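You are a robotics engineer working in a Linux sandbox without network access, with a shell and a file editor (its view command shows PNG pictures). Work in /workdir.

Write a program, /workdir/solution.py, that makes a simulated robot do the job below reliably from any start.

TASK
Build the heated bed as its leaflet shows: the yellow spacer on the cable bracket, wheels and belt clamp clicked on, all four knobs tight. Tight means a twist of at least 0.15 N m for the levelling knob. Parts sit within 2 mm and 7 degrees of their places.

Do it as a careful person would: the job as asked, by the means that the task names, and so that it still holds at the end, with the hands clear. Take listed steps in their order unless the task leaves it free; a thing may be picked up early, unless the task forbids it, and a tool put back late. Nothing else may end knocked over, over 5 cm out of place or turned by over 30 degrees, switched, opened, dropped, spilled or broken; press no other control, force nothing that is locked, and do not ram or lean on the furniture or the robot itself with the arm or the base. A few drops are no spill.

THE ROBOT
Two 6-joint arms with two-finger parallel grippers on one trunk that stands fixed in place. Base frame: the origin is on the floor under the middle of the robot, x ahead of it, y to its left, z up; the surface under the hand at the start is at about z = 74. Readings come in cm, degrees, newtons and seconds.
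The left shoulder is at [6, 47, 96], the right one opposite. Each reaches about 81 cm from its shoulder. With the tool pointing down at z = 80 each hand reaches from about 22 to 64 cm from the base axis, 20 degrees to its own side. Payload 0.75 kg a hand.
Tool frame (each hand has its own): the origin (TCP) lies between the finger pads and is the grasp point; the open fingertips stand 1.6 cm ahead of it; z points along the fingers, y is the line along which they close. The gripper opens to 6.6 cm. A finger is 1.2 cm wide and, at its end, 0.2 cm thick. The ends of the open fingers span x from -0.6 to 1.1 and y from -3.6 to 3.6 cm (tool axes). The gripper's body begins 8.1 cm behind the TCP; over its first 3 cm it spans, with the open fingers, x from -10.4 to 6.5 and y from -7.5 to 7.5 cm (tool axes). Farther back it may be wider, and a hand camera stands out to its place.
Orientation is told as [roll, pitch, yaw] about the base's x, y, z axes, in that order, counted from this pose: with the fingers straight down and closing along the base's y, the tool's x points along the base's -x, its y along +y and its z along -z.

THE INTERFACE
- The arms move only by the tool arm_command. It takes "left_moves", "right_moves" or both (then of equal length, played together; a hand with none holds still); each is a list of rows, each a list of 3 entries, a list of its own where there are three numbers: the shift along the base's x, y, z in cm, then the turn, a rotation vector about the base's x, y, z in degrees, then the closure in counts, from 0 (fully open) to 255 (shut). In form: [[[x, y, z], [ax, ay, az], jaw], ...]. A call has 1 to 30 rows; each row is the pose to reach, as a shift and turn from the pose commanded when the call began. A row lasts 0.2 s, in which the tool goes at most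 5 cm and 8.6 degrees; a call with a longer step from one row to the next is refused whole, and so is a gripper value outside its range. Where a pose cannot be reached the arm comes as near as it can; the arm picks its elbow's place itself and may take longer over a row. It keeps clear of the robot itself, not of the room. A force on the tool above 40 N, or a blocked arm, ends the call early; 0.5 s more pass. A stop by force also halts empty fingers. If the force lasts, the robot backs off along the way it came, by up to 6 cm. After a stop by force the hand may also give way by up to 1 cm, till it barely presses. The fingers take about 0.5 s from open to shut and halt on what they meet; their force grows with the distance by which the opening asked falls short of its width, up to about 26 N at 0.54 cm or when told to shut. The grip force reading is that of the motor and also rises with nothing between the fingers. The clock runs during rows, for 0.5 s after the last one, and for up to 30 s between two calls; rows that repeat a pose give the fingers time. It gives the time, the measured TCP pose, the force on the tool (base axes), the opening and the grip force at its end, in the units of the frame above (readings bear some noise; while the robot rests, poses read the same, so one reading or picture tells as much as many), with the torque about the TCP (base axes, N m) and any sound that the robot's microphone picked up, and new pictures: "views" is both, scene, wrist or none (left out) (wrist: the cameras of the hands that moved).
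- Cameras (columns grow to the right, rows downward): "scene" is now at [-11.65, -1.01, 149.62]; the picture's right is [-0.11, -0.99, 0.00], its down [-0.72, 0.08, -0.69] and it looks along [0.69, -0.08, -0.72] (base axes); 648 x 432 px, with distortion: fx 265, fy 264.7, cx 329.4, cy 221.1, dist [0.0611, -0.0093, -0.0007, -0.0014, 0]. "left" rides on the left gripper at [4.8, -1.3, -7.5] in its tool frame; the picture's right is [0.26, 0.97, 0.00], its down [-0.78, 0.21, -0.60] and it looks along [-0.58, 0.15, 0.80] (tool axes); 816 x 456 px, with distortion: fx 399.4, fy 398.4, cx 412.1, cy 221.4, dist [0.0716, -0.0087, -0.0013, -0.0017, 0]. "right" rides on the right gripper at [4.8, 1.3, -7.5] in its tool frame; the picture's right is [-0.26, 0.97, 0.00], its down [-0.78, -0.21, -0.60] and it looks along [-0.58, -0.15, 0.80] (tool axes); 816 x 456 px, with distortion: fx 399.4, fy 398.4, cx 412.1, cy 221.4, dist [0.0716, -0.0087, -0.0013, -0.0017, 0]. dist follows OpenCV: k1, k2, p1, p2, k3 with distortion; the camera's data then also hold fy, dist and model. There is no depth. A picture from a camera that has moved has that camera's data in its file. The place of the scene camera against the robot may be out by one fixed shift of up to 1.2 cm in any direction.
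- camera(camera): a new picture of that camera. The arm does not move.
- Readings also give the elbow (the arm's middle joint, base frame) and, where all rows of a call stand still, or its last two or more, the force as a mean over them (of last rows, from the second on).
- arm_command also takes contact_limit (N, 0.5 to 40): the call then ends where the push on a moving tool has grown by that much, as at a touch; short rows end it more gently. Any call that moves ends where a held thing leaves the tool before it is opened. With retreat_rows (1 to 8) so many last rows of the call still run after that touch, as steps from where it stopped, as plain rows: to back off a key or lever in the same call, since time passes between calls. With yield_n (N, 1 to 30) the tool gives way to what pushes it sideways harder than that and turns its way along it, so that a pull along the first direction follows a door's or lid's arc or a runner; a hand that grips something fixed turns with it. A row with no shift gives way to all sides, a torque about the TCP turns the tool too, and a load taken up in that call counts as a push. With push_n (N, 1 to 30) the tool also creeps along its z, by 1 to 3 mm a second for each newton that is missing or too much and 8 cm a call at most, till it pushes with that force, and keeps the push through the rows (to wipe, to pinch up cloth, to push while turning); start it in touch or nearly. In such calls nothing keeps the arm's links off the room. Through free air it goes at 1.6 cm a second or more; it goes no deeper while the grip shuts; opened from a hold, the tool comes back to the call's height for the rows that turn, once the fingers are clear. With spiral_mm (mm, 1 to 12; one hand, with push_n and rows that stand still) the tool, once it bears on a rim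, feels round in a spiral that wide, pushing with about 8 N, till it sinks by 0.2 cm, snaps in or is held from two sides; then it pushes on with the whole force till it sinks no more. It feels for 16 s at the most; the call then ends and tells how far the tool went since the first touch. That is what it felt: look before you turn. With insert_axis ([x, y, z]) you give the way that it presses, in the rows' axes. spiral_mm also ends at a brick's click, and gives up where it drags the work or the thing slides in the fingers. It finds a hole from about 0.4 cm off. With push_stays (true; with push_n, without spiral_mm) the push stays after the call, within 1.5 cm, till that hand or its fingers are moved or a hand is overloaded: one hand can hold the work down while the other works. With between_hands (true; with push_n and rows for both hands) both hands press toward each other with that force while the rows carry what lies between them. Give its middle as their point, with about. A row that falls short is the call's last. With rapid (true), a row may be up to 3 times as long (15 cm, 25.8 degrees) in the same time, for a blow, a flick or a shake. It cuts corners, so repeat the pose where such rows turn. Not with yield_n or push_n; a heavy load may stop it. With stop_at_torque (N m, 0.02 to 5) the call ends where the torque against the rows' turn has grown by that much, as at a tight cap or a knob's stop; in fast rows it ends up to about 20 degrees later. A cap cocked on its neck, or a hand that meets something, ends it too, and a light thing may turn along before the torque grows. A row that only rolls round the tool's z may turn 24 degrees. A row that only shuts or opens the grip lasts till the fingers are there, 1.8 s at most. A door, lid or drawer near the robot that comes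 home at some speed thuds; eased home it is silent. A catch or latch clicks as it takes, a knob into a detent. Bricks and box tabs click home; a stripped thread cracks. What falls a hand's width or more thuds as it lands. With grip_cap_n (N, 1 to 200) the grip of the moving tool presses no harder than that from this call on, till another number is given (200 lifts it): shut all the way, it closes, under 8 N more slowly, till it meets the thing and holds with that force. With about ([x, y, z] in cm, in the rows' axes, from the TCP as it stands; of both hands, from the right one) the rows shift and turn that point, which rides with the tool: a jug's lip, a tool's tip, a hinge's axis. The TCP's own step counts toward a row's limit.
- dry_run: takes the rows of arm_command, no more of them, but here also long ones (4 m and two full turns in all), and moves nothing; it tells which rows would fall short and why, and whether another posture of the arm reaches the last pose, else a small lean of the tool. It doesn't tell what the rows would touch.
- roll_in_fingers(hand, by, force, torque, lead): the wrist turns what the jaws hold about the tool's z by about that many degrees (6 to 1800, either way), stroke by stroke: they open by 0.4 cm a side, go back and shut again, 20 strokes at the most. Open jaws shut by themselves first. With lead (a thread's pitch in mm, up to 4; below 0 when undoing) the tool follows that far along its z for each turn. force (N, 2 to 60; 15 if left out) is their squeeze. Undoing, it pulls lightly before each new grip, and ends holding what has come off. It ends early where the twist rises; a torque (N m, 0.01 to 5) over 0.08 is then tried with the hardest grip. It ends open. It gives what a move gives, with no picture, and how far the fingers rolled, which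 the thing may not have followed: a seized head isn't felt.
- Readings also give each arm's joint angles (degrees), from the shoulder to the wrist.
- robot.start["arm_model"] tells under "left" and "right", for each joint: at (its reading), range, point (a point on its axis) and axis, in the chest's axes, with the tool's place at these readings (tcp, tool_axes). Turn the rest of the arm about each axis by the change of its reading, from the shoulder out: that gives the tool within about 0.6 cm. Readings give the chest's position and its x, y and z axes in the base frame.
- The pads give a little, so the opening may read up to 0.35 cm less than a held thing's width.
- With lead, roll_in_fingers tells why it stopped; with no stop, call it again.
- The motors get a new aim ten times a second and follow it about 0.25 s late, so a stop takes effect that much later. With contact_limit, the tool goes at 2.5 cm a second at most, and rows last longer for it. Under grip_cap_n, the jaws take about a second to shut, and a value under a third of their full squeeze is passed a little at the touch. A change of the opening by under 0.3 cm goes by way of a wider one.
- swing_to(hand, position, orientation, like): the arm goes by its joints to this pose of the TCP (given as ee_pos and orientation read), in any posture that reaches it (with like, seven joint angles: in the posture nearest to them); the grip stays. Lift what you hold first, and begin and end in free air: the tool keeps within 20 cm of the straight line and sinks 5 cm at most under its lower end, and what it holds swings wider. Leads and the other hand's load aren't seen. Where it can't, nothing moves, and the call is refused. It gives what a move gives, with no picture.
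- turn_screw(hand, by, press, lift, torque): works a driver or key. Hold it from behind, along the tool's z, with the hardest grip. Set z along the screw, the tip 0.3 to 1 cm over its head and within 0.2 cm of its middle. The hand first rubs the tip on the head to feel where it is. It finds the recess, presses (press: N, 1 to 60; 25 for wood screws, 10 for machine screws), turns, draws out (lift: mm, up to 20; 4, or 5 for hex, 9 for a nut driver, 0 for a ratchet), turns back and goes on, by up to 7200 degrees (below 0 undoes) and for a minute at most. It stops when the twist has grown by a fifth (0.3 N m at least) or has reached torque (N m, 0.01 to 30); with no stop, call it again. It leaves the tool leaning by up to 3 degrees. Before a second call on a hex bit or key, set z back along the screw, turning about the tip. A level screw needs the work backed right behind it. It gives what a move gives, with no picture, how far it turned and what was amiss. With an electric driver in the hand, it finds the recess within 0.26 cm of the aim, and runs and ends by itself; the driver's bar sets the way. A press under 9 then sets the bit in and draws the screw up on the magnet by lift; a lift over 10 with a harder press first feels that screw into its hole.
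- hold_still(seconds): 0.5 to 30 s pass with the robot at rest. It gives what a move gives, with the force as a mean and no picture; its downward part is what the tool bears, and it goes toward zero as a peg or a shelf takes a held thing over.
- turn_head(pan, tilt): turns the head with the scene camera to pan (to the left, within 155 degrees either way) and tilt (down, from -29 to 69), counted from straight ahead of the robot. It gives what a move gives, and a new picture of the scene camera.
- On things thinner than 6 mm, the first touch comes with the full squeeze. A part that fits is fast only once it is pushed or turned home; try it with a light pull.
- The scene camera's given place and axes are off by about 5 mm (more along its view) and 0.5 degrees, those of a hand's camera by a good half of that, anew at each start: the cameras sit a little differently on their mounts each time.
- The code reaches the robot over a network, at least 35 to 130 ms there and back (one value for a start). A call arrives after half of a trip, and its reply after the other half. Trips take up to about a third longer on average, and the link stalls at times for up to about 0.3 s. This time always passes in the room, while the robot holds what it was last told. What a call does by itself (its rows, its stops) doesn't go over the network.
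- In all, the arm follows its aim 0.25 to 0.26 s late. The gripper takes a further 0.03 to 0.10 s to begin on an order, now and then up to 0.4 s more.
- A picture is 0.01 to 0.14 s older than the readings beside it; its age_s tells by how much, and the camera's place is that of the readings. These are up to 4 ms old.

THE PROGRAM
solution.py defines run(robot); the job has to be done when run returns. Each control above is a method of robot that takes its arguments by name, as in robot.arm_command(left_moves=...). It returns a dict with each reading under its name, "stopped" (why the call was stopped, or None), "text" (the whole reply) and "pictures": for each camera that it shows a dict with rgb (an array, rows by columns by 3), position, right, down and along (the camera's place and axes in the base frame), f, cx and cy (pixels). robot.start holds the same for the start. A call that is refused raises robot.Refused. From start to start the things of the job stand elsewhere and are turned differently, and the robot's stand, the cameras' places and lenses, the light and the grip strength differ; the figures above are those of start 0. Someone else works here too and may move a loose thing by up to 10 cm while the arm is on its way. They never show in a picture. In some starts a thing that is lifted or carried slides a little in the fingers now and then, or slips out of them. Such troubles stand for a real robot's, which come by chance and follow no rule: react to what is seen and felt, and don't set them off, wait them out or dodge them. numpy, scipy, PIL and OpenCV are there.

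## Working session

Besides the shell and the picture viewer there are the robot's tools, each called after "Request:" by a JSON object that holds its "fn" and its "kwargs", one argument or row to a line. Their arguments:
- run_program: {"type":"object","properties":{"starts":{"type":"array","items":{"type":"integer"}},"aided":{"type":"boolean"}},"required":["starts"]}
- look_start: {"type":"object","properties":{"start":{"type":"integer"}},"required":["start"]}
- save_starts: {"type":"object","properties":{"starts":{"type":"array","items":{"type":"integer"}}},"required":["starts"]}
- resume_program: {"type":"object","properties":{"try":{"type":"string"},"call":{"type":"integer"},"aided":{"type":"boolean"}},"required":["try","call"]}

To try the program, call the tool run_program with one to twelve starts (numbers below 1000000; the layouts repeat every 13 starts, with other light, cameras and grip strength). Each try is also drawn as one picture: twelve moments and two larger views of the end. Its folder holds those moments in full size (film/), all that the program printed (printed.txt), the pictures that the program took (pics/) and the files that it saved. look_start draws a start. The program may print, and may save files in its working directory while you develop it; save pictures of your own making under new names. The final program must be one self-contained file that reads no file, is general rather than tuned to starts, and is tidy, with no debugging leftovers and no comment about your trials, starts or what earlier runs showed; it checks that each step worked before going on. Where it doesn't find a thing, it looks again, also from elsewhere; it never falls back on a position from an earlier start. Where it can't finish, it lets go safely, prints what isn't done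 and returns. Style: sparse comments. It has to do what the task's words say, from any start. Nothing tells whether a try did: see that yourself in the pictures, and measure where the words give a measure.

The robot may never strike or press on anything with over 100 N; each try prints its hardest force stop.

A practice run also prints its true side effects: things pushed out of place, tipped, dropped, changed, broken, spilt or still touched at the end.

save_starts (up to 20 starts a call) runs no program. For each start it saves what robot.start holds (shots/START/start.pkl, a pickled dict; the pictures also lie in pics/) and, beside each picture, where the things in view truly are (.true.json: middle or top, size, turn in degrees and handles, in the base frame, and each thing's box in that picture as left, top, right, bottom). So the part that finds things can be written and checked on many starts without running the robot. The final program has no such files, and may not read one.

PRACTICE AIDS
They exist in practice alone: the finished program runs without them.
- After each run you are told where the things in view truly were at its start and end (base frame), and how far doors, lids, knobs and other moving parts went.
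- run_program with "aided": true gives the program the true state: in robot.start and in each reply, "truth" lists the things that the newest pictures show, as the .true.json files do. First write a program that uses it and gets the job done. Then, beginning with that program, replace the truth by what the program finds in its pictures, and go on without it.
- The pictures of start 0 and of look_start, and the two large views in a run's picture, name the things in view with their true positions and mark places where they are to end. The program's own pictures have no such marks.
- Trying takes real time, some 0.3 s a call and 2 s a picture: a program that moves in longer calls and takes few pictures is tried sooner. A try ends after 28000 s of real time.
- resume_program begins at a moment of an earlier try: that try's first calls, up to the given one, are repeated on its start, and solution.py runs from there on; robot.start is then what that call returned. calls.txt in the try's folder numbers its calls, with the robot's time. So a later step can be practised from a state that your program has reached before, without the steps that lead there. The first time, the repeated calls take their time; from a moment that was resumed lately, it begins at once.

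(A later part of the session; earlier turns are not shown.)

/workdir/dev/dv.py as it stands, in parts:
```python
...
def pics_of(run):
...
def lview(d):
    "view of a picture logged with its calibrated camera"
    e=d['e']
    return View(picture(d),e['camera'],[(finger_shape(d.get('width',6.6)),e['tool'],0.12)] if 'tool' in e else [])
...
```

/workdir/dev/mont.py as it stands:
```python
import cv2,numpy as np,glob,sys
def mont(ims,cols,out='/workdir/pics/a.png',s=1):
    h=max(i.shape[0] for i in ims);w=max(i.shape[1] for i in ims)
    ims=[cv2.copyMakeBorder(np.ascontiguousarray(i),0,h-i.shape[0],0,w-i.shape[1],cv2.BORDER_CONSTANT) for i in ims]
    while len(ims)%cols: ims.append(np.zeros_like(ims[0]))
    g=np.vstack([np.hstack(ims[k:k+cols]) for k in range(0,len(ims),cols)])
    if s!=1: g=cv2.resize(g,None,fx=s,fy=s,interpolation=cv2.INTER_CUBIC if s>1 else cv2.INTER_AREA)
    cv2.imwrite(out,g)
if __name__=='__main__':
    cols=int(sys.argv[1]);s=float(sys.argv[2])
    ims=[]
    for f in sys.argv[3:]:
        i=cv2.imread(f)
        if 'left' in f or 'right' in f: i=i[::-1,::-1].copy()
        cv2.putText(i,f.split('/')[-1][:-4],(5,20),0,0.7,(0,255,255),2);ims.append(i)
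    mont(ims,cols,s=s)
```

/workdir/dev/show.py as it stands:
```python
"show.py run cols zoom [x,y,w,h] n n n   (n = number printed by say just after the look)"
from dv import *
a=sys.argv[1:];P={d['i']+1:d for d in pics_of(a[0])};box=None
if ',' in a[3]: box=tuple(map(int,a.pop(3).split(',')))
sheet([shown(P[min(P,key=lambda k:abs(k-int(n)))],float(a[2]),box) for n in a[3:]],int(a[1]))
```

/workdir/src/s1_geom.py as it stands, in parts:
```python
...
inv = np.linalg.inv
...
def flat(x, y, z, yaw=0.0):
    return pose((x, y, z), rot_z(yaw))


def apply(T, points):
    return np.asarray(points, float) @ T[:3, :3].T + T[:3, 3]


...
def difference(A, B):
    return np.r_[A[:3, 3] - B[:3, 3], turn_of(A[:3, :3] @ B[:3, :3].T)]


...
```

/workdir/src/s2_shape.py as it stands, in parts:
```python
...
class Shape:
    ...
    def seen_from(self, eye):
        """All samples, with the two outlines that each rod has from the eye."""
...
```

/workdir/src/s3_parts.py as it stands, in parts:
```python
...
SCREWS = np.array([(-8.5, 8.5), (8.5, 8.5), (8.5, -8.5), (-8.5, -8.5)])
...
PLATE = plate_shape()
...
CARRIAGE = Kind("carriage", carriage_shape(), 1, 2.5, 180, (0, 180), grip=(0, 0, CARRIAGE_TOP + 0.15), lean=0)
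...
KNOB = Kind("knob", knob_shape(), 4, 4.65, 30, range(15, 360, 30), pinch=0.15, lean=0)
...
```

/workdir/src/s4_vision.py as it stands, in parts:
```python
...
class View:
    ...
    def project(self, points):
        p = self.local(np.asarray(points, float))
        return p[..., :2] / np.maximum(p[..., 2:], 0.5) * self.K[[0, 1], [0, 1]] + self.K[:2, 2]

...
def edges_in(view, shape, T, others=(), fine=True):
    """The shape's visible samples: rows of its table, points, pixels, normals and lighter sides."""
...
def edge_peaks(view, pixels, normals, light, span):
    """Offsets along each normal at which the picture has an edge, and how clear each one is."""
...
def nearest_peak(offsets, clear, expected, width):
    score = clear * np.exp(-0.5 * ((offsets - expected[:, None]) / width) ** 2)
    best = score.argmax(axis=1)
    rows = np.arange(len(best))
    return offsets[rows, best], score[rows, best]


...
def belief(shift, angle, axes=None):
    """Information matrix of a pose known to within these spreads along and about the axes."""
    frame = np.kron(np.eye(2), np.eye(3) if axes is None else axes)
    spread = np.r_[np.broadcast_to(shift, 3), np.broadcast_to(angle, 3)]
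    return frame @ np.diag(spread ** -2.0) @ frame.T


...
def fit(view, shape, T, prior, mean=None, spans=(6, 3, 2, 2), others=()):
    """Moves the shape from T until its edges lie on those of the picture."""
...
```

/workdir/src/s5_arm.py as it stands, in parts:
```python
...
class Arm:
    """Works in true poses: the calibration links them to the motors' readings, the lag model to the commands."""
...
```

```bash
cd /workdir && grep -v " land " runs/019_start0/out.txt | grep -v "  load\|  bed" | cut -c1-420; grep -c " land " runs/019_start0/out.txt
```

```text
[0] the bracket left 10.26543962901427 [51.57 16.25 74.  ] [34.74 62.29 44.52 -2.72 70.92 42.53]
[2]   track bracket [ 0.03 -0.06  0.03  0.08  0.52  0.11] 0.88 90
[4]   gripped 2.1 tips [ 0.03 -0.07 -0.08]
[12]   peck [-0.02 -0.01  2.74  0.43  0.03  0.02] [ 2.1 -1.4  1.1] IN
[13]    slid [-0.02 -0.03  0.03  0.41  0.14  0.09] [-3.1  2.   6.6] [ 0.31  0.19 -0.02] 2.08 
[17]  seat the bracket [-0.03 -0.04  0.05 -0.77  0.31 -0.01] 0.79
[18] orange spacer 2 right 6.69697053750774 [ 47.95 -18.65  74.  ] [35.32 46.58 76.28 -2.37 57.85  0.61]
[21]   track orange spacer [-0.1  -0.2   0.01 -0.12 -0.54  0.  ] 0.88 68
[23]   gripped 1.43 tips [ 0.    0.04 -0.09]
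[31]   peck [-0.01 -0.01  2.67 -0.72 -0.33  0.23] [-0.3  0.5  2.3] IN
[32]    slid [-0.03  0.05  0.06 -0.16 -0.27  0.29] [-2.  -1.5  8.8] [-0.11  0.01 -0.01] 1.43 
[36]  seat orange spacer 2 [ 0.05 -0.02  0.18  0.25  0.56 15.12] 0.84
[37] orange spacer 1 right 15.8053619875549 [ 60.95 -21.35  74.  ] [26.08 60.37 48.76 -1.54 61.61 -7.98]
[39]   track orange spacer [-0.14 -0.3  -0.02 -0.11 -0.89 -0.  ] 0.94 69
[41]   gripped 1.44 tips [0.11 0.05 0.06]
[50]   peck [ 0.1   0.02  2.78 -1.33  0.28  0.13] [-0.2 -0.6  2.3] IN
[51]    slid [ 0.13  0.1  -0.04 -0.02 -0.08  0.35] [0.2 1.5 5.1] [-0.14  0.08 -0.07] 1.41 
[55]  seat orange spacer 1 [ 0.04 -0.03  0.11  1.16 -0.24 74.9 ] 0.92
[56] orange spacer 3 left 22.566926830681453 [52.85  4.25 74.  ] [42.52 63.67 42.78 -1.2  60.27  9.97]
[59]   track orange spacer [ 0.03 -0.01  0.04 -0.44 -0.58  0.  ] 0.82 69
[61]   gripped 1.43 tips [ 0.16 -0.19  0.05]
[69]   peck [-0.04  0.01  2.64  0.21 -0.02  0.84] [ 1.1 -0.8  3. ] IN
[70]    slid [ 0.07  0.03  0.06 -0.02 -0.21 -0.07] [-2.1  3.4 14.3] [0.14 0.07 0.03] 1.41 
[74]  seat orange spacer 3 [-0.1  -0.01  0.21  0.12 -1.38 89.84] 0.89
[75] the yellow spacer left 28.97793007637265 [57.85  9.25 74.  ] [  37.4    64.91   40.63   -4.91   61.97 -155.76]
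[78]   track yellow spacer [ 0.13  0.01  0.05 -0.53  0.8  -0.  ] 0.6 65
[81]   gripped 1.48 tips [ 0.17 -0.35  0.08]
[89]   peck [-0.06  0.03  2.42  0.19 -0.2  -0.16] [ 1.9 -1.7  2.9] IN
[90]    slid [-0.07 -0.03  0.11  0.17  0.22  0.12] [-0.6 -0.7  8.5] [0.23 0.1  0.02] 1.48 
[94]  seat the yellow spacer [  0.01   0.05   0.2    0.62  -1.16 134.83] 0.91
[95] the carriage left 4.240192637057616 [45.35 32.65 75.15] [ 20.18  31.42 103.61   0.57  46.61 -71.09]
[97]   track carriage [ 0.1  -0.16  0.05 -6.08  1.28  0.21] 0.85 213
[99]   track carriage [-0.01  0.04  0.01 -0.23  0.25 -0.21] 0.81 206
[102]   gripped 2.52 tips [ 0.06  0.08 -0.05]
[114]   peck [ 0.08 -0.1   1.47 -0.84 -0.55  0.23] [ 0.5 -0.2  9.7] BLOCKED
[119]   peck [ 0.12 -0.07  1.6  -0.17  0.8   0.01] [-0.7  1.7  9.3] BLOCKED
[124]   peck [ 0.13 -0.08  1.52  0.1   0.6   0.05] [ 0.3  0.  12.2] BLOCKED
[129]   peck [ 0.09  0.08  0.93  0.33  0.91 -0.16] [ 1.2 -2.4  1.3] IN
[130]    slid [ 0.04  0.15  0.01  0.18  0.21 -0.02] [ 3.7 -4.4  8.3] [ 0.15  0.19 -0.05] 2.52 
[134]  seat the carriage [-0.08  0.11 -0.01 -0.08 -0.09 -0.16] 0.78
[140] wheel 3 right 5.573044052612195 [ 43.65 -26.35  74.  ] [30.   35.22 99.65 -2.37 45.85  1.29]
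[143]   track wheel [-0.13 -0.18 -0.   -0.02 -0.09  0.  ] 0.72 110
[145]   gripped 2.17 tips [ 0.03  0.11 -0.06]
[155]   peck [ 0.04 -0.03  0.44 -0.3  -0.24  0.42] [-0.5  0.8  2.7] IN
[156]    slid [ 0.04 -0.01 -0.   -0.14 -0.11  0.1 ] [3.3 4.5 7.2] [-0.17  0.07  0.09] 2.17 heard: snap
[157]    press 5 [ 0.03 -0.   -0.   -0.01 -0.05 -0.21] [-3.1 -6.5  8.1] [ 0.08 -0.13  0.01] 2.17 
[158]    press 10 [ 0.03  0.01 -0.    0.08 -0.1  -0.22] [ 1.9  2.6 15.4] [-0.22  0.02  0.04] 2.17 
[159]    press 15 [ 0.03  0.02 -0.01  0.12 -0.01 -0.32] [-2.2 -7.1 18.9] [ 0.   -0.08  0.05] 2.17 
[160]    press 20 [ 0.02  0.03 -0.01  0.12  0.22 -0.41] [-1.7 -6.3 23.2] [ 0.07 -0.04  0.01] 2.17 
[161]    press 25 [ 0.02  0.01 -0.17  0.12  0.21 -0.42] [-3.3 -6.3 25.3] [ 0.13 -0.04  0.08] 2.17 
[162]    eased [ 0.03  0.02 -0.17 -0.01  0.17 -0.31] [-2.2 -4.6  4.5] [ 0.14  0.02 -0.09] 2.17 
[166]  seat wheel 3 [  0.01   0.03   0.05  -0.03  -0.17 -30.04] 0.85
[171] wheel 2 right 13.234023502660515 [ 43.85 -12.35  74.  ] [43.81 44.77 80.22 -2.55 50.72 -1.79]
[173]   track wheel [-0.09 -0.12 -0.01 -0.08  0.11 -0.  ] 0.8 110
[175]   gripped 2.25 tips [0.15 0.02 0.11]
[182]   peck [ 0.04  0.06  0.53 -0.28 -0.05  0.32] [0.2 0.6 2. ] IN
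[183]    slid [ 0.05  0.07  0.01 -0.11 -0.14  0.08] [ 7.7 11.7 -0.8] [-0.27 -0.1   0.07] 2.25 heard: snap
[184]    press 5 [ 0.01  0.02  0.02 -0.11 -0.14  0.07] [1.8 2.8 1.4] [-0.17 -0.07  0.04] 2.25 
[185]    press 10 [-0.05 -0.05  0.02 -0.07 -0.05  0.06] [-5.  -9.8  3.7] [ 0.05 -0.23  0.03] 2.25 
[186]    press 15 [-0.05 -0.06  0.01 -0.16 -0.01  0.07] [-4.4 -6.8  8.7] [ 0.11 -0.22  0.05] 2.25 
[187]    press 20 [-0.07 -0.06  0.01 -0.21  0.13 -0.01] [-2.4 -4.7 14.2] [ 0.05 -0.15  0.04] 2.25 
[188]    press 25 [-0.08 -0.06  0.   -0.03  0.26 -0.11] [-2.2 -2.8 17.5] [ 0.12 -0.13  0.06] 2.25 
[189]    eased [-0.01  0.    0.02  0.15 -0.05 -0.04] [-0.9 -1.3 -1.5] [0.11 0.   0.1 ] 2.25 
[193]  seat wheel 2 [ -0.01   0.04  -0.02   0.04  -0.13 -15.11] 0.85
[196] wheel 4 right 17.130390246006996 [ 50.35 -24.75  74.  ] [27.91 39.6  91.23 -2.27 39.89 -3.87]
[198]   track wheel [-0.25 -0.21 -0.01 -0.13  0.14  0.  ] 0.72 110
[200]   gripped 2.22 tips [ 0.15 -0.1   0.08]
[211]   peck [-0.03 -0.06  0.42  0.08 -0.25  0.32] [-1.7 -4.   2.1] IN
[212]    slid [ 0.05  0.07  0.17  0.17 -0.29  0.22] [-1.5 -7.2  1.7] [-0.09  0.04  0.02] 2.19 
[213]    press 5 [ 0.05  0.08  0.05  0.11 -0.15 -0.06] [1.5 2.6 8.8] [-0.13  0.05 -0.01] 2.19 heard: snap
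[214]    press 10 [ 0.05  0.09  0.04  0.2   0.02 -0.13] [ 2.4  4.4 14.5] [-0.2  -0.01  0.03] 2.17 
[215]    press 15 [ 0.03  0.07  0.04 -0.03  0.47 -0.25] [-1.7 -5.3 15. ] [ 0.11 -0.12  0.03] 2.17 
[216]    press 20 [ 0.02  0.08  0.02  0.1   0.51 -0.34] [ 2.4  1.4 21. ] [-0.08 -0.06  0.01] 2.17 
[217]    press 25 [-0.02  0.03 -0.12  0.    0.78 -0.51] [-1.1 -6.7 21.5] [ 0.25 -0.2   0.03] 2.17 
[218]    eased [ 0.    0.03 -0.14 -0.08  0.38 -0.38] [-2.9 -6.6  0.8] [ 0.17  0.14 -0.03] 2.17 
[222]  seat wheel 4 [-0.02  0.01  0.03 -0.07  0.03 15.06] 0.85
[223] no plan ['wheel 1']
[224] the belt clamp right 24.137671370799133 [ 54.95 -28.55  74.  ] [ 19.93  44.33  81.32   5.26  46.93 -41.7 ]
[226]   track belt clamp [-0.16 -0.39 -0.02 -2.1  -0.04 -0.32] 0.71 101
[229]   gripped 1.32 tips [0.16 0.06 0.09]
[241]   peck [-0.    0.    0.1   0.88  1.16 -0.23] [2.2 2.6 1.7] IN
[242]    slid [ 0.07  0.02  0.1   0.18 -0.08 -0.19] [ -5.7 -13.3   2.4] [0.06 0.02 0.09] 1.32 
[243]    press 5 [ 0.01  0.02 -0.04  0.12  0.62 -0.66] [ -3.3 -11.5   5.2] [0.05 0.08 0.11] 1.32 heard: snap
[244]    press 10 [ 0.01  0.03 -0.04  0.57  1.15 -0.86] [-0.8 -5.6 11.6] [ 0.   -0.17  0.04] 1.32 
[245]    press 15 [ 0.01  0.04 -0.04  0.94  1.38 -1.  ] [ 4.7  4.5 16.7] [-0.26 -0.12  0.14] 1.32 
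[246]    press 20 [-0.02  0.05 -0.05  0.99  2.18 -1.36] [-2.2 -7.5 20. ] [ 0.12 -0.31  0.14] 1.32 
[247]    press 25 [-0.05  0.06 -0.05  1.36  2.6  -1.5 ] [-1.1 -9.5 24. ] [ 0.12 -0.28  0.12] 1.32 
[248]    eased [ 0.    0.04 -0.08  0.25  0.22 -0.27] [2.9 9.3 4.6] [-0.15  0.39 -0.08] 1.32 
[252]  seat the belt clamp [-0.01 -0.08  0.09 -1.48 -1.21 -0.38] 0.9
[257] knob 3 right 1.3021677889832732 [ 26.45 -23.75  74.  ] [ 50.    20.79 129.02  -2.37  30.9   -6.7 ]
[259]   track knob [-0.13  0.05  0.09  0.76 -0.88  0.24] 0.61 124
[261]   gripped 4.46 tips [ 0.1   0.03 -0.06]
[268]   peck [ 0.03  0.    0.55 -0.22  0.06 -0.14] [-1.2  1.   2.7] IN
[268]    pecked [ 0.03  0.    0.55 -0.22  0.06 -0.14] [-1.2  1.   2.7] [-0.09  0.03  0.06] 4.46 
[268] [ 65.84  40.    80.84  -1.78  59.02 -13.41]
[269]    turned [ -0.06   0.09   0.33  -0.63   0.32 -60.28] [-0.9 -1.8  0.1] [ 0.32 -0.14  0.08] 4.46 
[270]    turned [  -0.1     0.3     0.27   -1.22    0.4  -120.39] [-1.1 -0.8  2.8] [ 0.55 -0.34  0.09] 4.46 
[271] STOPPED roll_in_fingers the twist at the wrist rose to the torque asked for
[271]    rolled [  0.33   0.53  -2.2    2.5    0.34 172.02] [0.6 1.6 1.9] [-0.1   0.05  0.43] 6.6 fingers rolled: 50.0 | strokes: 3 | stopped: the twist at the wrist rose to the torque asked for
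[272] STOPPED roll_in_fingers the twist at the wrist rose to the torque asked for
[272]    rolled [  0.22   0.53  -2.21   3.79  -0.02 171.08] [-0.4  0.1 -0.1] [-0.09  0.04  0.48] 6.28 fingers rolled: 0.0 | strokes: 2 | stopped: the twist at the wrist rose to the torque asked for
[273] STOPPED roll_in_fingers the twist at the wrist rose to the torque asked for
[273]    rolled [  0.02   0.51  -2.26   5.3   -0.63 170.  ] [ 0.4  0.8 -0.2] [-0.05  0.04  0.45] 6.25 fingers rolled: 0.0 | strokes: 2 | stopped: the twist at the wrist rose to the torque asked for
[274] STOPPED roll_in_fingers the twist at the wrist rose to the torque asked for
[274]    rolled [ -0.06   0.66  -2.34   6.28  -1.87 169.04] [ 1.4  0.2 -0.1] [-0.07  0.05  0.51] 6.22 fingers rolled: 0.0 | strokes: 2 | stopped: the twist at the wrist rose to the torque asked for
[277]  seat knob 3 [  0.26   0.05   0.87  -0.12   6.12 -48.72] 0.73
[279] knob 2 right 2.5513316337038114 [ 38.25 -37.15  74.  ] [ 18.23  23.76 122.88  -2.37  34.07   8.52]
[281]   track knob [-0.3  -0.16  0.07 -0.44 -0.65  0.39] 0.66 124
[283]   gripped 4.46 tips [0.13 0.01 0.  ]
[289]   peck [ 0.04  0.03  0.97  0.47  0.08 -1.5 ] [-0.3 -0.4  6.6] BLOCKED
[289]    pecked [ 0.04  0.03  0.97  0.47  0.08 -1.5 ] [-0.3 -0.4  6.6] [-0.2   0.14  0.05] 4.46 
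[289] [51.48 59.63 42.25 -0.99 77.88  5.56]
[290]    turned [ -0.02   0.08   0.33  -0.92   0.96 -61.51] [-1.3 -1.1  6.6] [0.19 0.09 0.12] 4.46 
[291]    turned [   0.21    0.31    0.32   -1.93    1.23 -121.38] [-8.  -8.3  0.5] [ 0.34 -0.6   0.06] 4.46 
[292] STOPPED roll_in_fingers the twist at the wrist rose to the torque asked for
[292]    rolled [   0.57    0.38   -0.66   -5.22    2.09 -168.68] [ 0.3 -0.9  2.9] [-0.01  0.12  0.47] 6.6 fingers rolled: 8.0 | strokes: 2 | stopped: the twist at the wrist rose to the torque asked for
[293] STOPPED roll_in_fingers the twist at the wrist rose to the torque asked for
[293]    rolled [   0.9     0.36   -0.75   -7.8     3.76 -169.86] [-1.  -1.1  2.1] [ 0.12 -0.08  0.29] 6.6 fingers rolled: 0.0 | strokes: 2 | stopped: the twist at the wrist rose to the torque asked for
[294] STOPPED roll_in_fingers the force on the tool changed by as much as was asked; the commanded pose is now the measured one
[294]    rolled [   0.31    0.56    2.11  -10.57    3.96 -169.29] [ 6.6  9.3 -1.4] [ 0.14 -0.09 -0.01] 6.6 stopped: the force on the tool changed by as much as was asked; the commanded pose is now the measured one | fingers rolled: 0.0 | strokes: 1
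[295] STOPPED roll_in_fingers the jaws are shut, and hold nothing
[295]    rolled [   0.22    0.57    2.65  -11.09    3.82 -169.23] [-7.3 -8.6  0.1] [ 0.09 -0.07  0.  ] 0.0 fingers rolled: 0.0 | strokes: 0 | stopped: the jaws are shut, and hold nothing
[298]  seat knob 2 [ 0.06 -0.16  0.51 -0.22 -0.14 39.11] 0.68
[299] no plan ['knob 1', 'knob 4']
74
```

```bash
cd /workdir
sed -n '/\[95\] the carr/,/\[134\]  seat/p' runs/019_start0/out.txt | grep -v " land " | cut -c1-120; cd dev; python3 show.py 019 2 1 259 267 277 298 113 134
```

```text
[95] the carriage left 4.240192637057616 [45.35 32.65 75.15] [ 20.18  31.42 103.61   0.57  46.61 -71.09]
[97]   track carriage [ 0.1  -0.16  0.05 -6.08  1.28  0.21] 0.85 213
[99]   track carriage [-0.01  0.04  0.01 -0.23  0.25 -0.21] 0.81 206
[102]   gripped 2.52 tips [ 0.06  0.08 -0.05]
[106]   load [-0.04 -0.   -0.    0.33  0.19  0.15] 0.66 105
[106]   bed [-0.06  0.   -0.02  0.06  0.   -0.01] 0.99 37
[109]   load [ 0.01 -0.02  0.01 -0.4  -0.87  0.26] 0.7 104
[109]   bed [-0.01  0.06  0.    0.1  -0.13  0.29] 0.86 73
[114]   peck [ 0.08 -0.1   1.47 -0.84 -0.55  0.23] [ 0.5 -0.2  9.7] BLOCKED
[116]   load [ 0.   -0.02 -0.02  0.84  0.05  0.43] 0.71 105
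[116]   bed [-0.37  0.41 -0.1   0.2  -0.07  0.12] 0.86 67
[119]   peck [ 0.12 -0.07  1.6  -0.17  0.8   0.01] [-0.7  1.7  9.3] BLOCKED
[121]   load [-0.01  0.02 -0.01 -0.79 -0.66  0.09] 0.7 105
[121]   bed [-0.35  0.51 -0.01  0.15 -0.1   0.08] 0.87 65
[124]   peck [ 0.13 -0.08  1.52  0.1   0.6   0.05] [ 0.3  0.  12.2] BLOCKED
[126]   load [-0.01  0.   -0.01 -0.34 -0.93  0.03] 0.71 105
[126]   bed [-0.35  0.45 -0.    0.22 -0.04  0.32] 0.87 65
[129]   peck [ 0.09  0.08  0.93  0.33  0.91 -0.16] [ 1.2 -2.4  1.3] IN
[130]    slid [ 0.04  0.15  0.01  0.18  0.21 -0.02] [ 3.7 -4.4  8.3] [ 0.15  0.19 -0.05] 2.52 
[134]   bed [-0.05  0.03 -0.04  0.13 -0.14  0.08] 0.75 249
[134]  seat the carriage [-0.08  0.11 -0.01 -0.08 -0.09 -0.16] 0.78
wrote /workdir/pics/a.png (1368, 1632, 3)
```

View /workdir/pics/a.png

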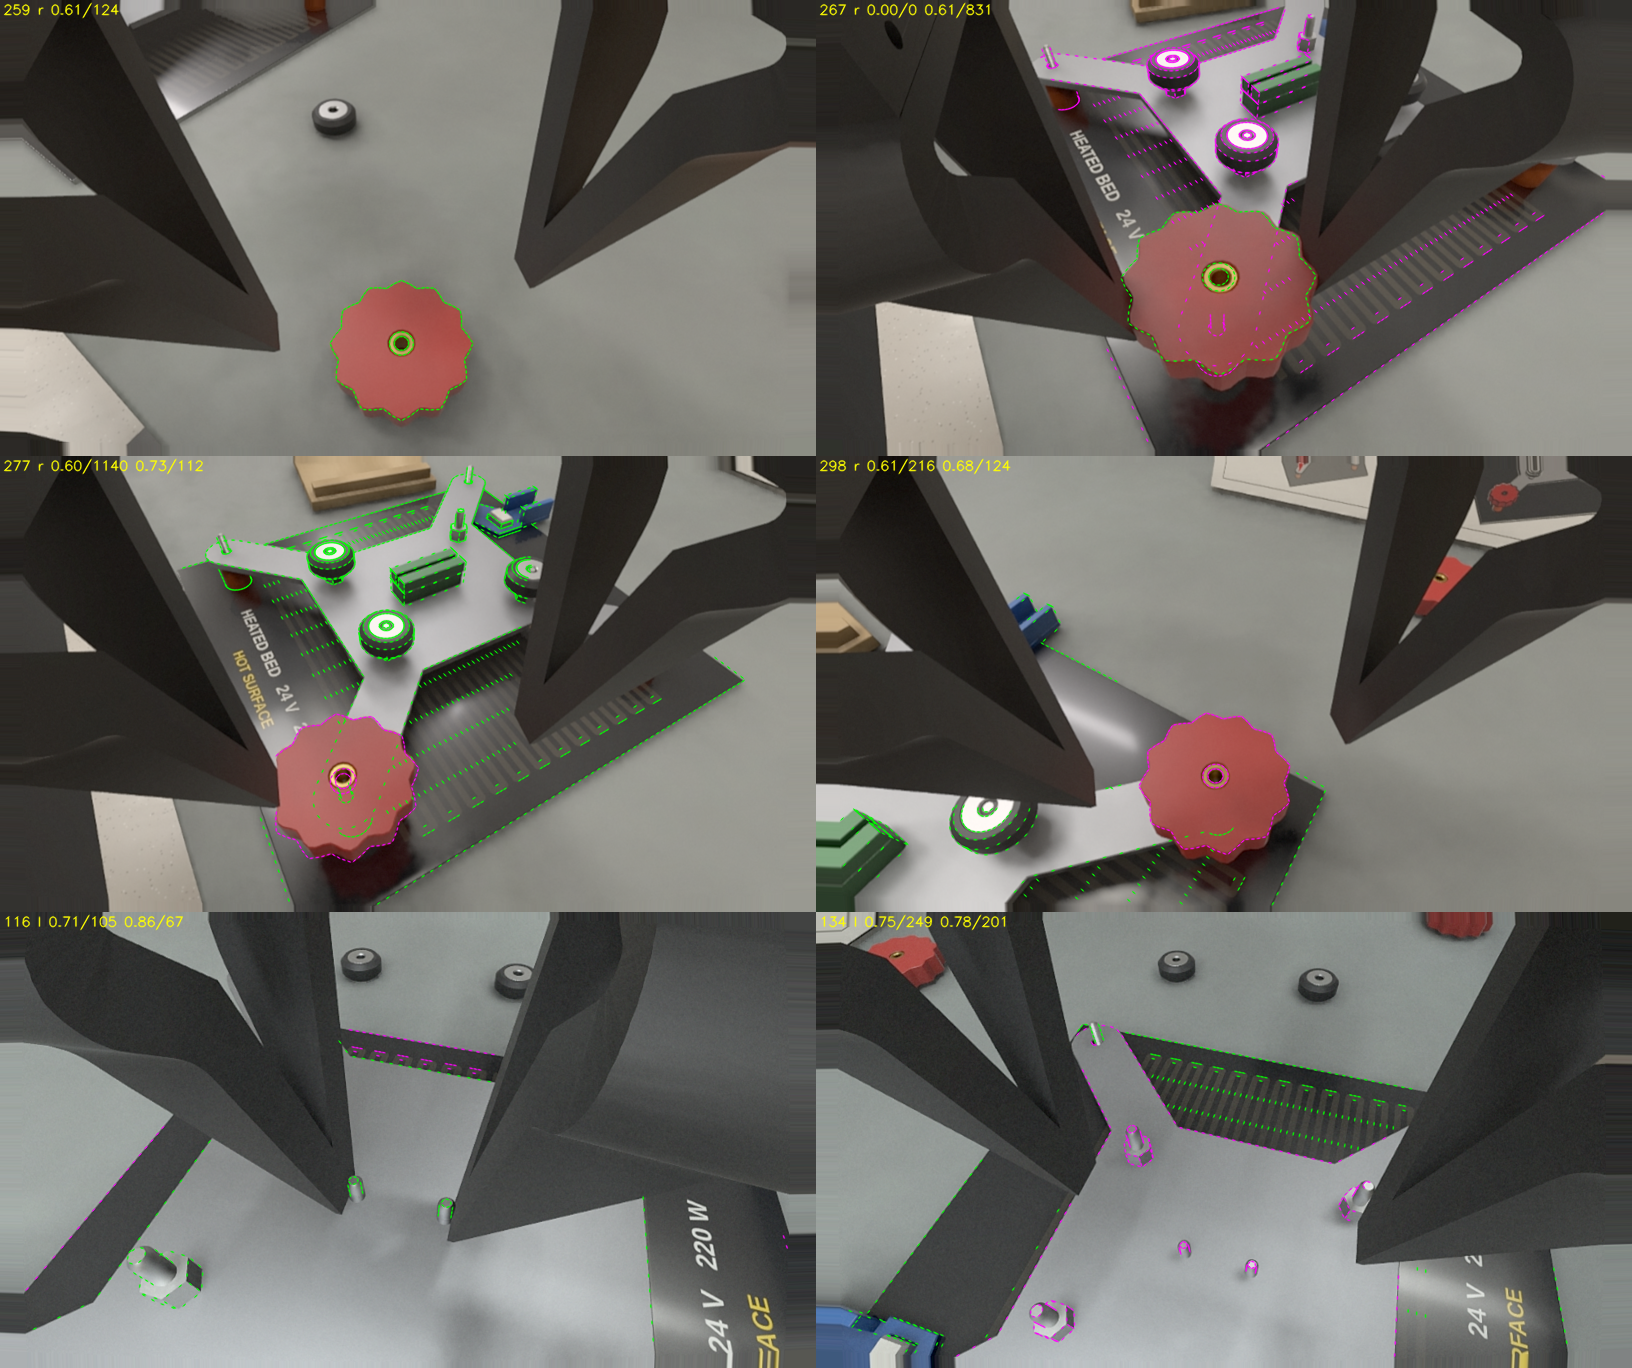

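```bash
cd /workdir/dev && cat > an12.py <<'EOF'
from dv import *
def label(r):
    x,y,z=r[:3];a,b=abs(x),abs(y)
    if z>.45 or r[5]>.5: return 'stud/pin'
    if np.hypot(a-8.5,b-8.5)<.4: return 'hole'
    if np.hypot(a-3.1,b-4)<.6: return 'hexfoot'
    if np.hypot(a-8.5,b-8.5)<1.25: return 'tip'
    if abs(r[3])<.01: return 'edge x'
    if abs(r[4])<.01: return 'edge y'
    return 'arm lo' if a>b else 'arm hi'
seat=flat(0,0,2.1)
for run,ns in (('019',[134,166,193,222,252,277]),('016',[137])):
    P={d['i']+1:d for d in pics_of(run)}
    for n in ns:
        d=P[n];v=lview(d);F=d['e']['fits'];B=F[0][0] if run=='019' else F[0][0]
        oth=[(CARRIAGE.shape,B@seat,.1)]+[(KNOB.shape,B@flat(*s,2.5),.3) for s in SCREWS if n>260]
        f=fit(v,PLATE,B,belief([.3,.3,.1],[.25,.25,1]),None,(3,2,2),oth);B=f.T
        g=fit(v,CARRIAGE.shape,B@seat,belief(.3,1),None,(3,2,2));h=fit(v,CARRIAGE.shape,B@seat,belief([.3,.3,.001],[.01,.01,1]),None,(3,2,2))
        cam=apply(inv(B),v.eye);print(run,n,'eye',cam.round(0),'free',difference(inv(B)@g.T,seat),'flat',difference(inv(B)@h.T,seat)[[0,1,5]],round(g.match,2))
        idx,pts,px,nm,light=edges_in(v,CARRIAGE.shape,h.T);off,cl=edge_peaks(v,px,nm,light,3);o,w=nearest_peak(off,cl,np.zeros(len(px)),1.5)
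        rows=CARRIAGE.shape.seen_from(apply(inv(h.T),v.eye))[idx];out={}
        for r,p,q,m,oo,ww in zip(rows,pts,px,nm,o,w):
            L=label(r)
            if L in('stud/pin','hexfoot','hole') or ww<.2: continue
            t=np.array([r[4],-r[3],0]);c=np.array([8.5*np.sign(r[0]),8.5*np.sign(r[1]),0])*(L=='tip')+(L[:3]=='arm')*np.sign(r[:3])*[1,1,0]*(abs(r[0])+abs(r[1]))/2
            t*=np.sign(t@(r[:3]-c));s=((v.project(p+.01*h.T[:3,:3]@t)-q)@m)/.01;near=t@(cam-r[:3])>0
            out.setdefault((L,'near' if near else 'far'),[]).append(oo/s)
        print('    ',*[f'{k[0]} {k[1]} {np.median(a):.3f}({len(a)})' for k,a in sorted(out.items())],sep=' | ')
EOF
python3 an12.py
```

```text
019 134 eye [-4. -1. 15.] free [-0.107  0.113  0.035 -0.26  -0.214 -0.183] flat [-0.093  0.118 -0.086] 0.77
     | arm hi far -0.011(3) | arm hi near 0.022(9) | arm lo far 0.021(16) | edge x far 0.020(20) | edge y far 0.001(26) | tip far 0.033(6)
019 166 eye [ 7. -7. 17.] free [-0.026  0.013  0.053 -0.013  0.081  0.102] flat [-0.046  0.031  0.072] 0.75
     | arm hi far 0.009(15) | arm lo far 0.020(20) | arm lo near 0.009(10) | edge x far 0.020(20) | edge x near 0.020(16) | edge y far 0.044(16) | edge y near 0.010(23) | tip far 0.026(17) | tip near 0.012(3)
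019 193 eye [ 7.  0. 17.] free [-0.024 -0.021  0.037  0.08  -0.223  0.211] flat [-0.039 -0.014  0.259] 0.72
     | arm hi far 0.015(11) | arm hi near 0.012(13) | arm lo far -0.007(18) | arm lo near 0.003(11) | edge x far 0.006(4) | edge x near 0.016(2) | edge y far -0.008(24) | tip far 0.033(16) | tip near 0.009(4)
019 222 eye [ 2. -8. 16.] free [-0.074  0.002  0.032 -0.048  0.032  0.08 ] flat [-0.079  0.015  0.056] 0.57
     | arm hi far 0.008(5) | arm hi near -0.005(11) | arm lo far 0.013(8) | arm lo near 0.034(14) | edge x far 0.013(26) | edge y far 0.031(11) | edge y near 0.005(7) | tip far 0.023(12) | tip near -0.001(4)
019 252 eye [-1. -7. 15.] free [-0.061 -0.019  0.039  0.101  0.285  0.164] flat [-0.066  0.022  0.046] 0.64
     | arm hi far -0.003(13) | arm lo far 0.017(1) | arm lo near 0.058(2) | edge x far 0.014(30) | edge y far 0.005(20) | tip far -0.004(4)
019 277 eye [14. -9. 16.] free [-0.012 -0.065  0.067  0.077 -0.035 -0.009] flat [-0.074 -0.033  0.012] 0.59
     | arm hi far 0.003(5) | arm hi near 0.014(22) | arm lo far 0.022(21) | arm lo near 0.013(7) | edge x far 0.040(20) | edge x near 0.019(18) | edge y far 0.047(17) | edge y near 0.023(24) | tip far 0.012(16) | tip near -0.006(4)
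016 137 eye [-4. -1. 17.] free [-0.067  0.065  0.025 -0.138 -0.285  0.021] flat [-0.058  0.067  0.088] 0.81
     | arm hi near 0.023(7) | arm lo far 0.017(17) | edge x far 0.018(20) | edge y far 0.003(33) | tip far 0.031(6)
```

```bash
cd /workdir; ls; wc -l src/*.py dev/*.py
```

```text
__pycache__
dev
pics
runs
shots
solution.py
src
start0
   137 src/s1_geom.py
   113 src/s2_shape.py
   169 src/s3_parts.py
   219 src/s4_vision.py
   249 src/s5_arm.py
    42 src/s6_calib.py
    82 src/s7_world.py
   216 src/s8_job.py
    35 dev/an1.py
    24 dev/an10.py
    14 dev/an11.py
    28 dev/an12.py
    17 dev/an2.py
    13 dev/an3.py
    34 dev/an4.py
    20 dev/an5.py
    33 dev/an6.py
    49 dev/an7.py
    11 dev/an8.py
    10 dev/an9.py
    76 dev/base0.py
    13 dev/calib_store.py
    69 dev/dv.py
    41 dev/e1.py
    40 dev/e10.py
     2 dev/e11.py
    25 dev/e2.py
    28 dev/e3.py
    42 dev/e4.py
    13 dev/e5.py
     7 dev/e6.py
    21 dev/e7.py
    20 dev/e8.py
    14 dev/e9.py
    25 dev/fing.py
    17 dev/geo.py
    41 dev/h2.py
    38 dev/harness.py
    23 dev/lay.py
    53 dev/models.py
    16 dev/mont.py
    17 dev/rect0.py
     5 dev/show.py
     4 dev/t1.py
  2165 total
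```

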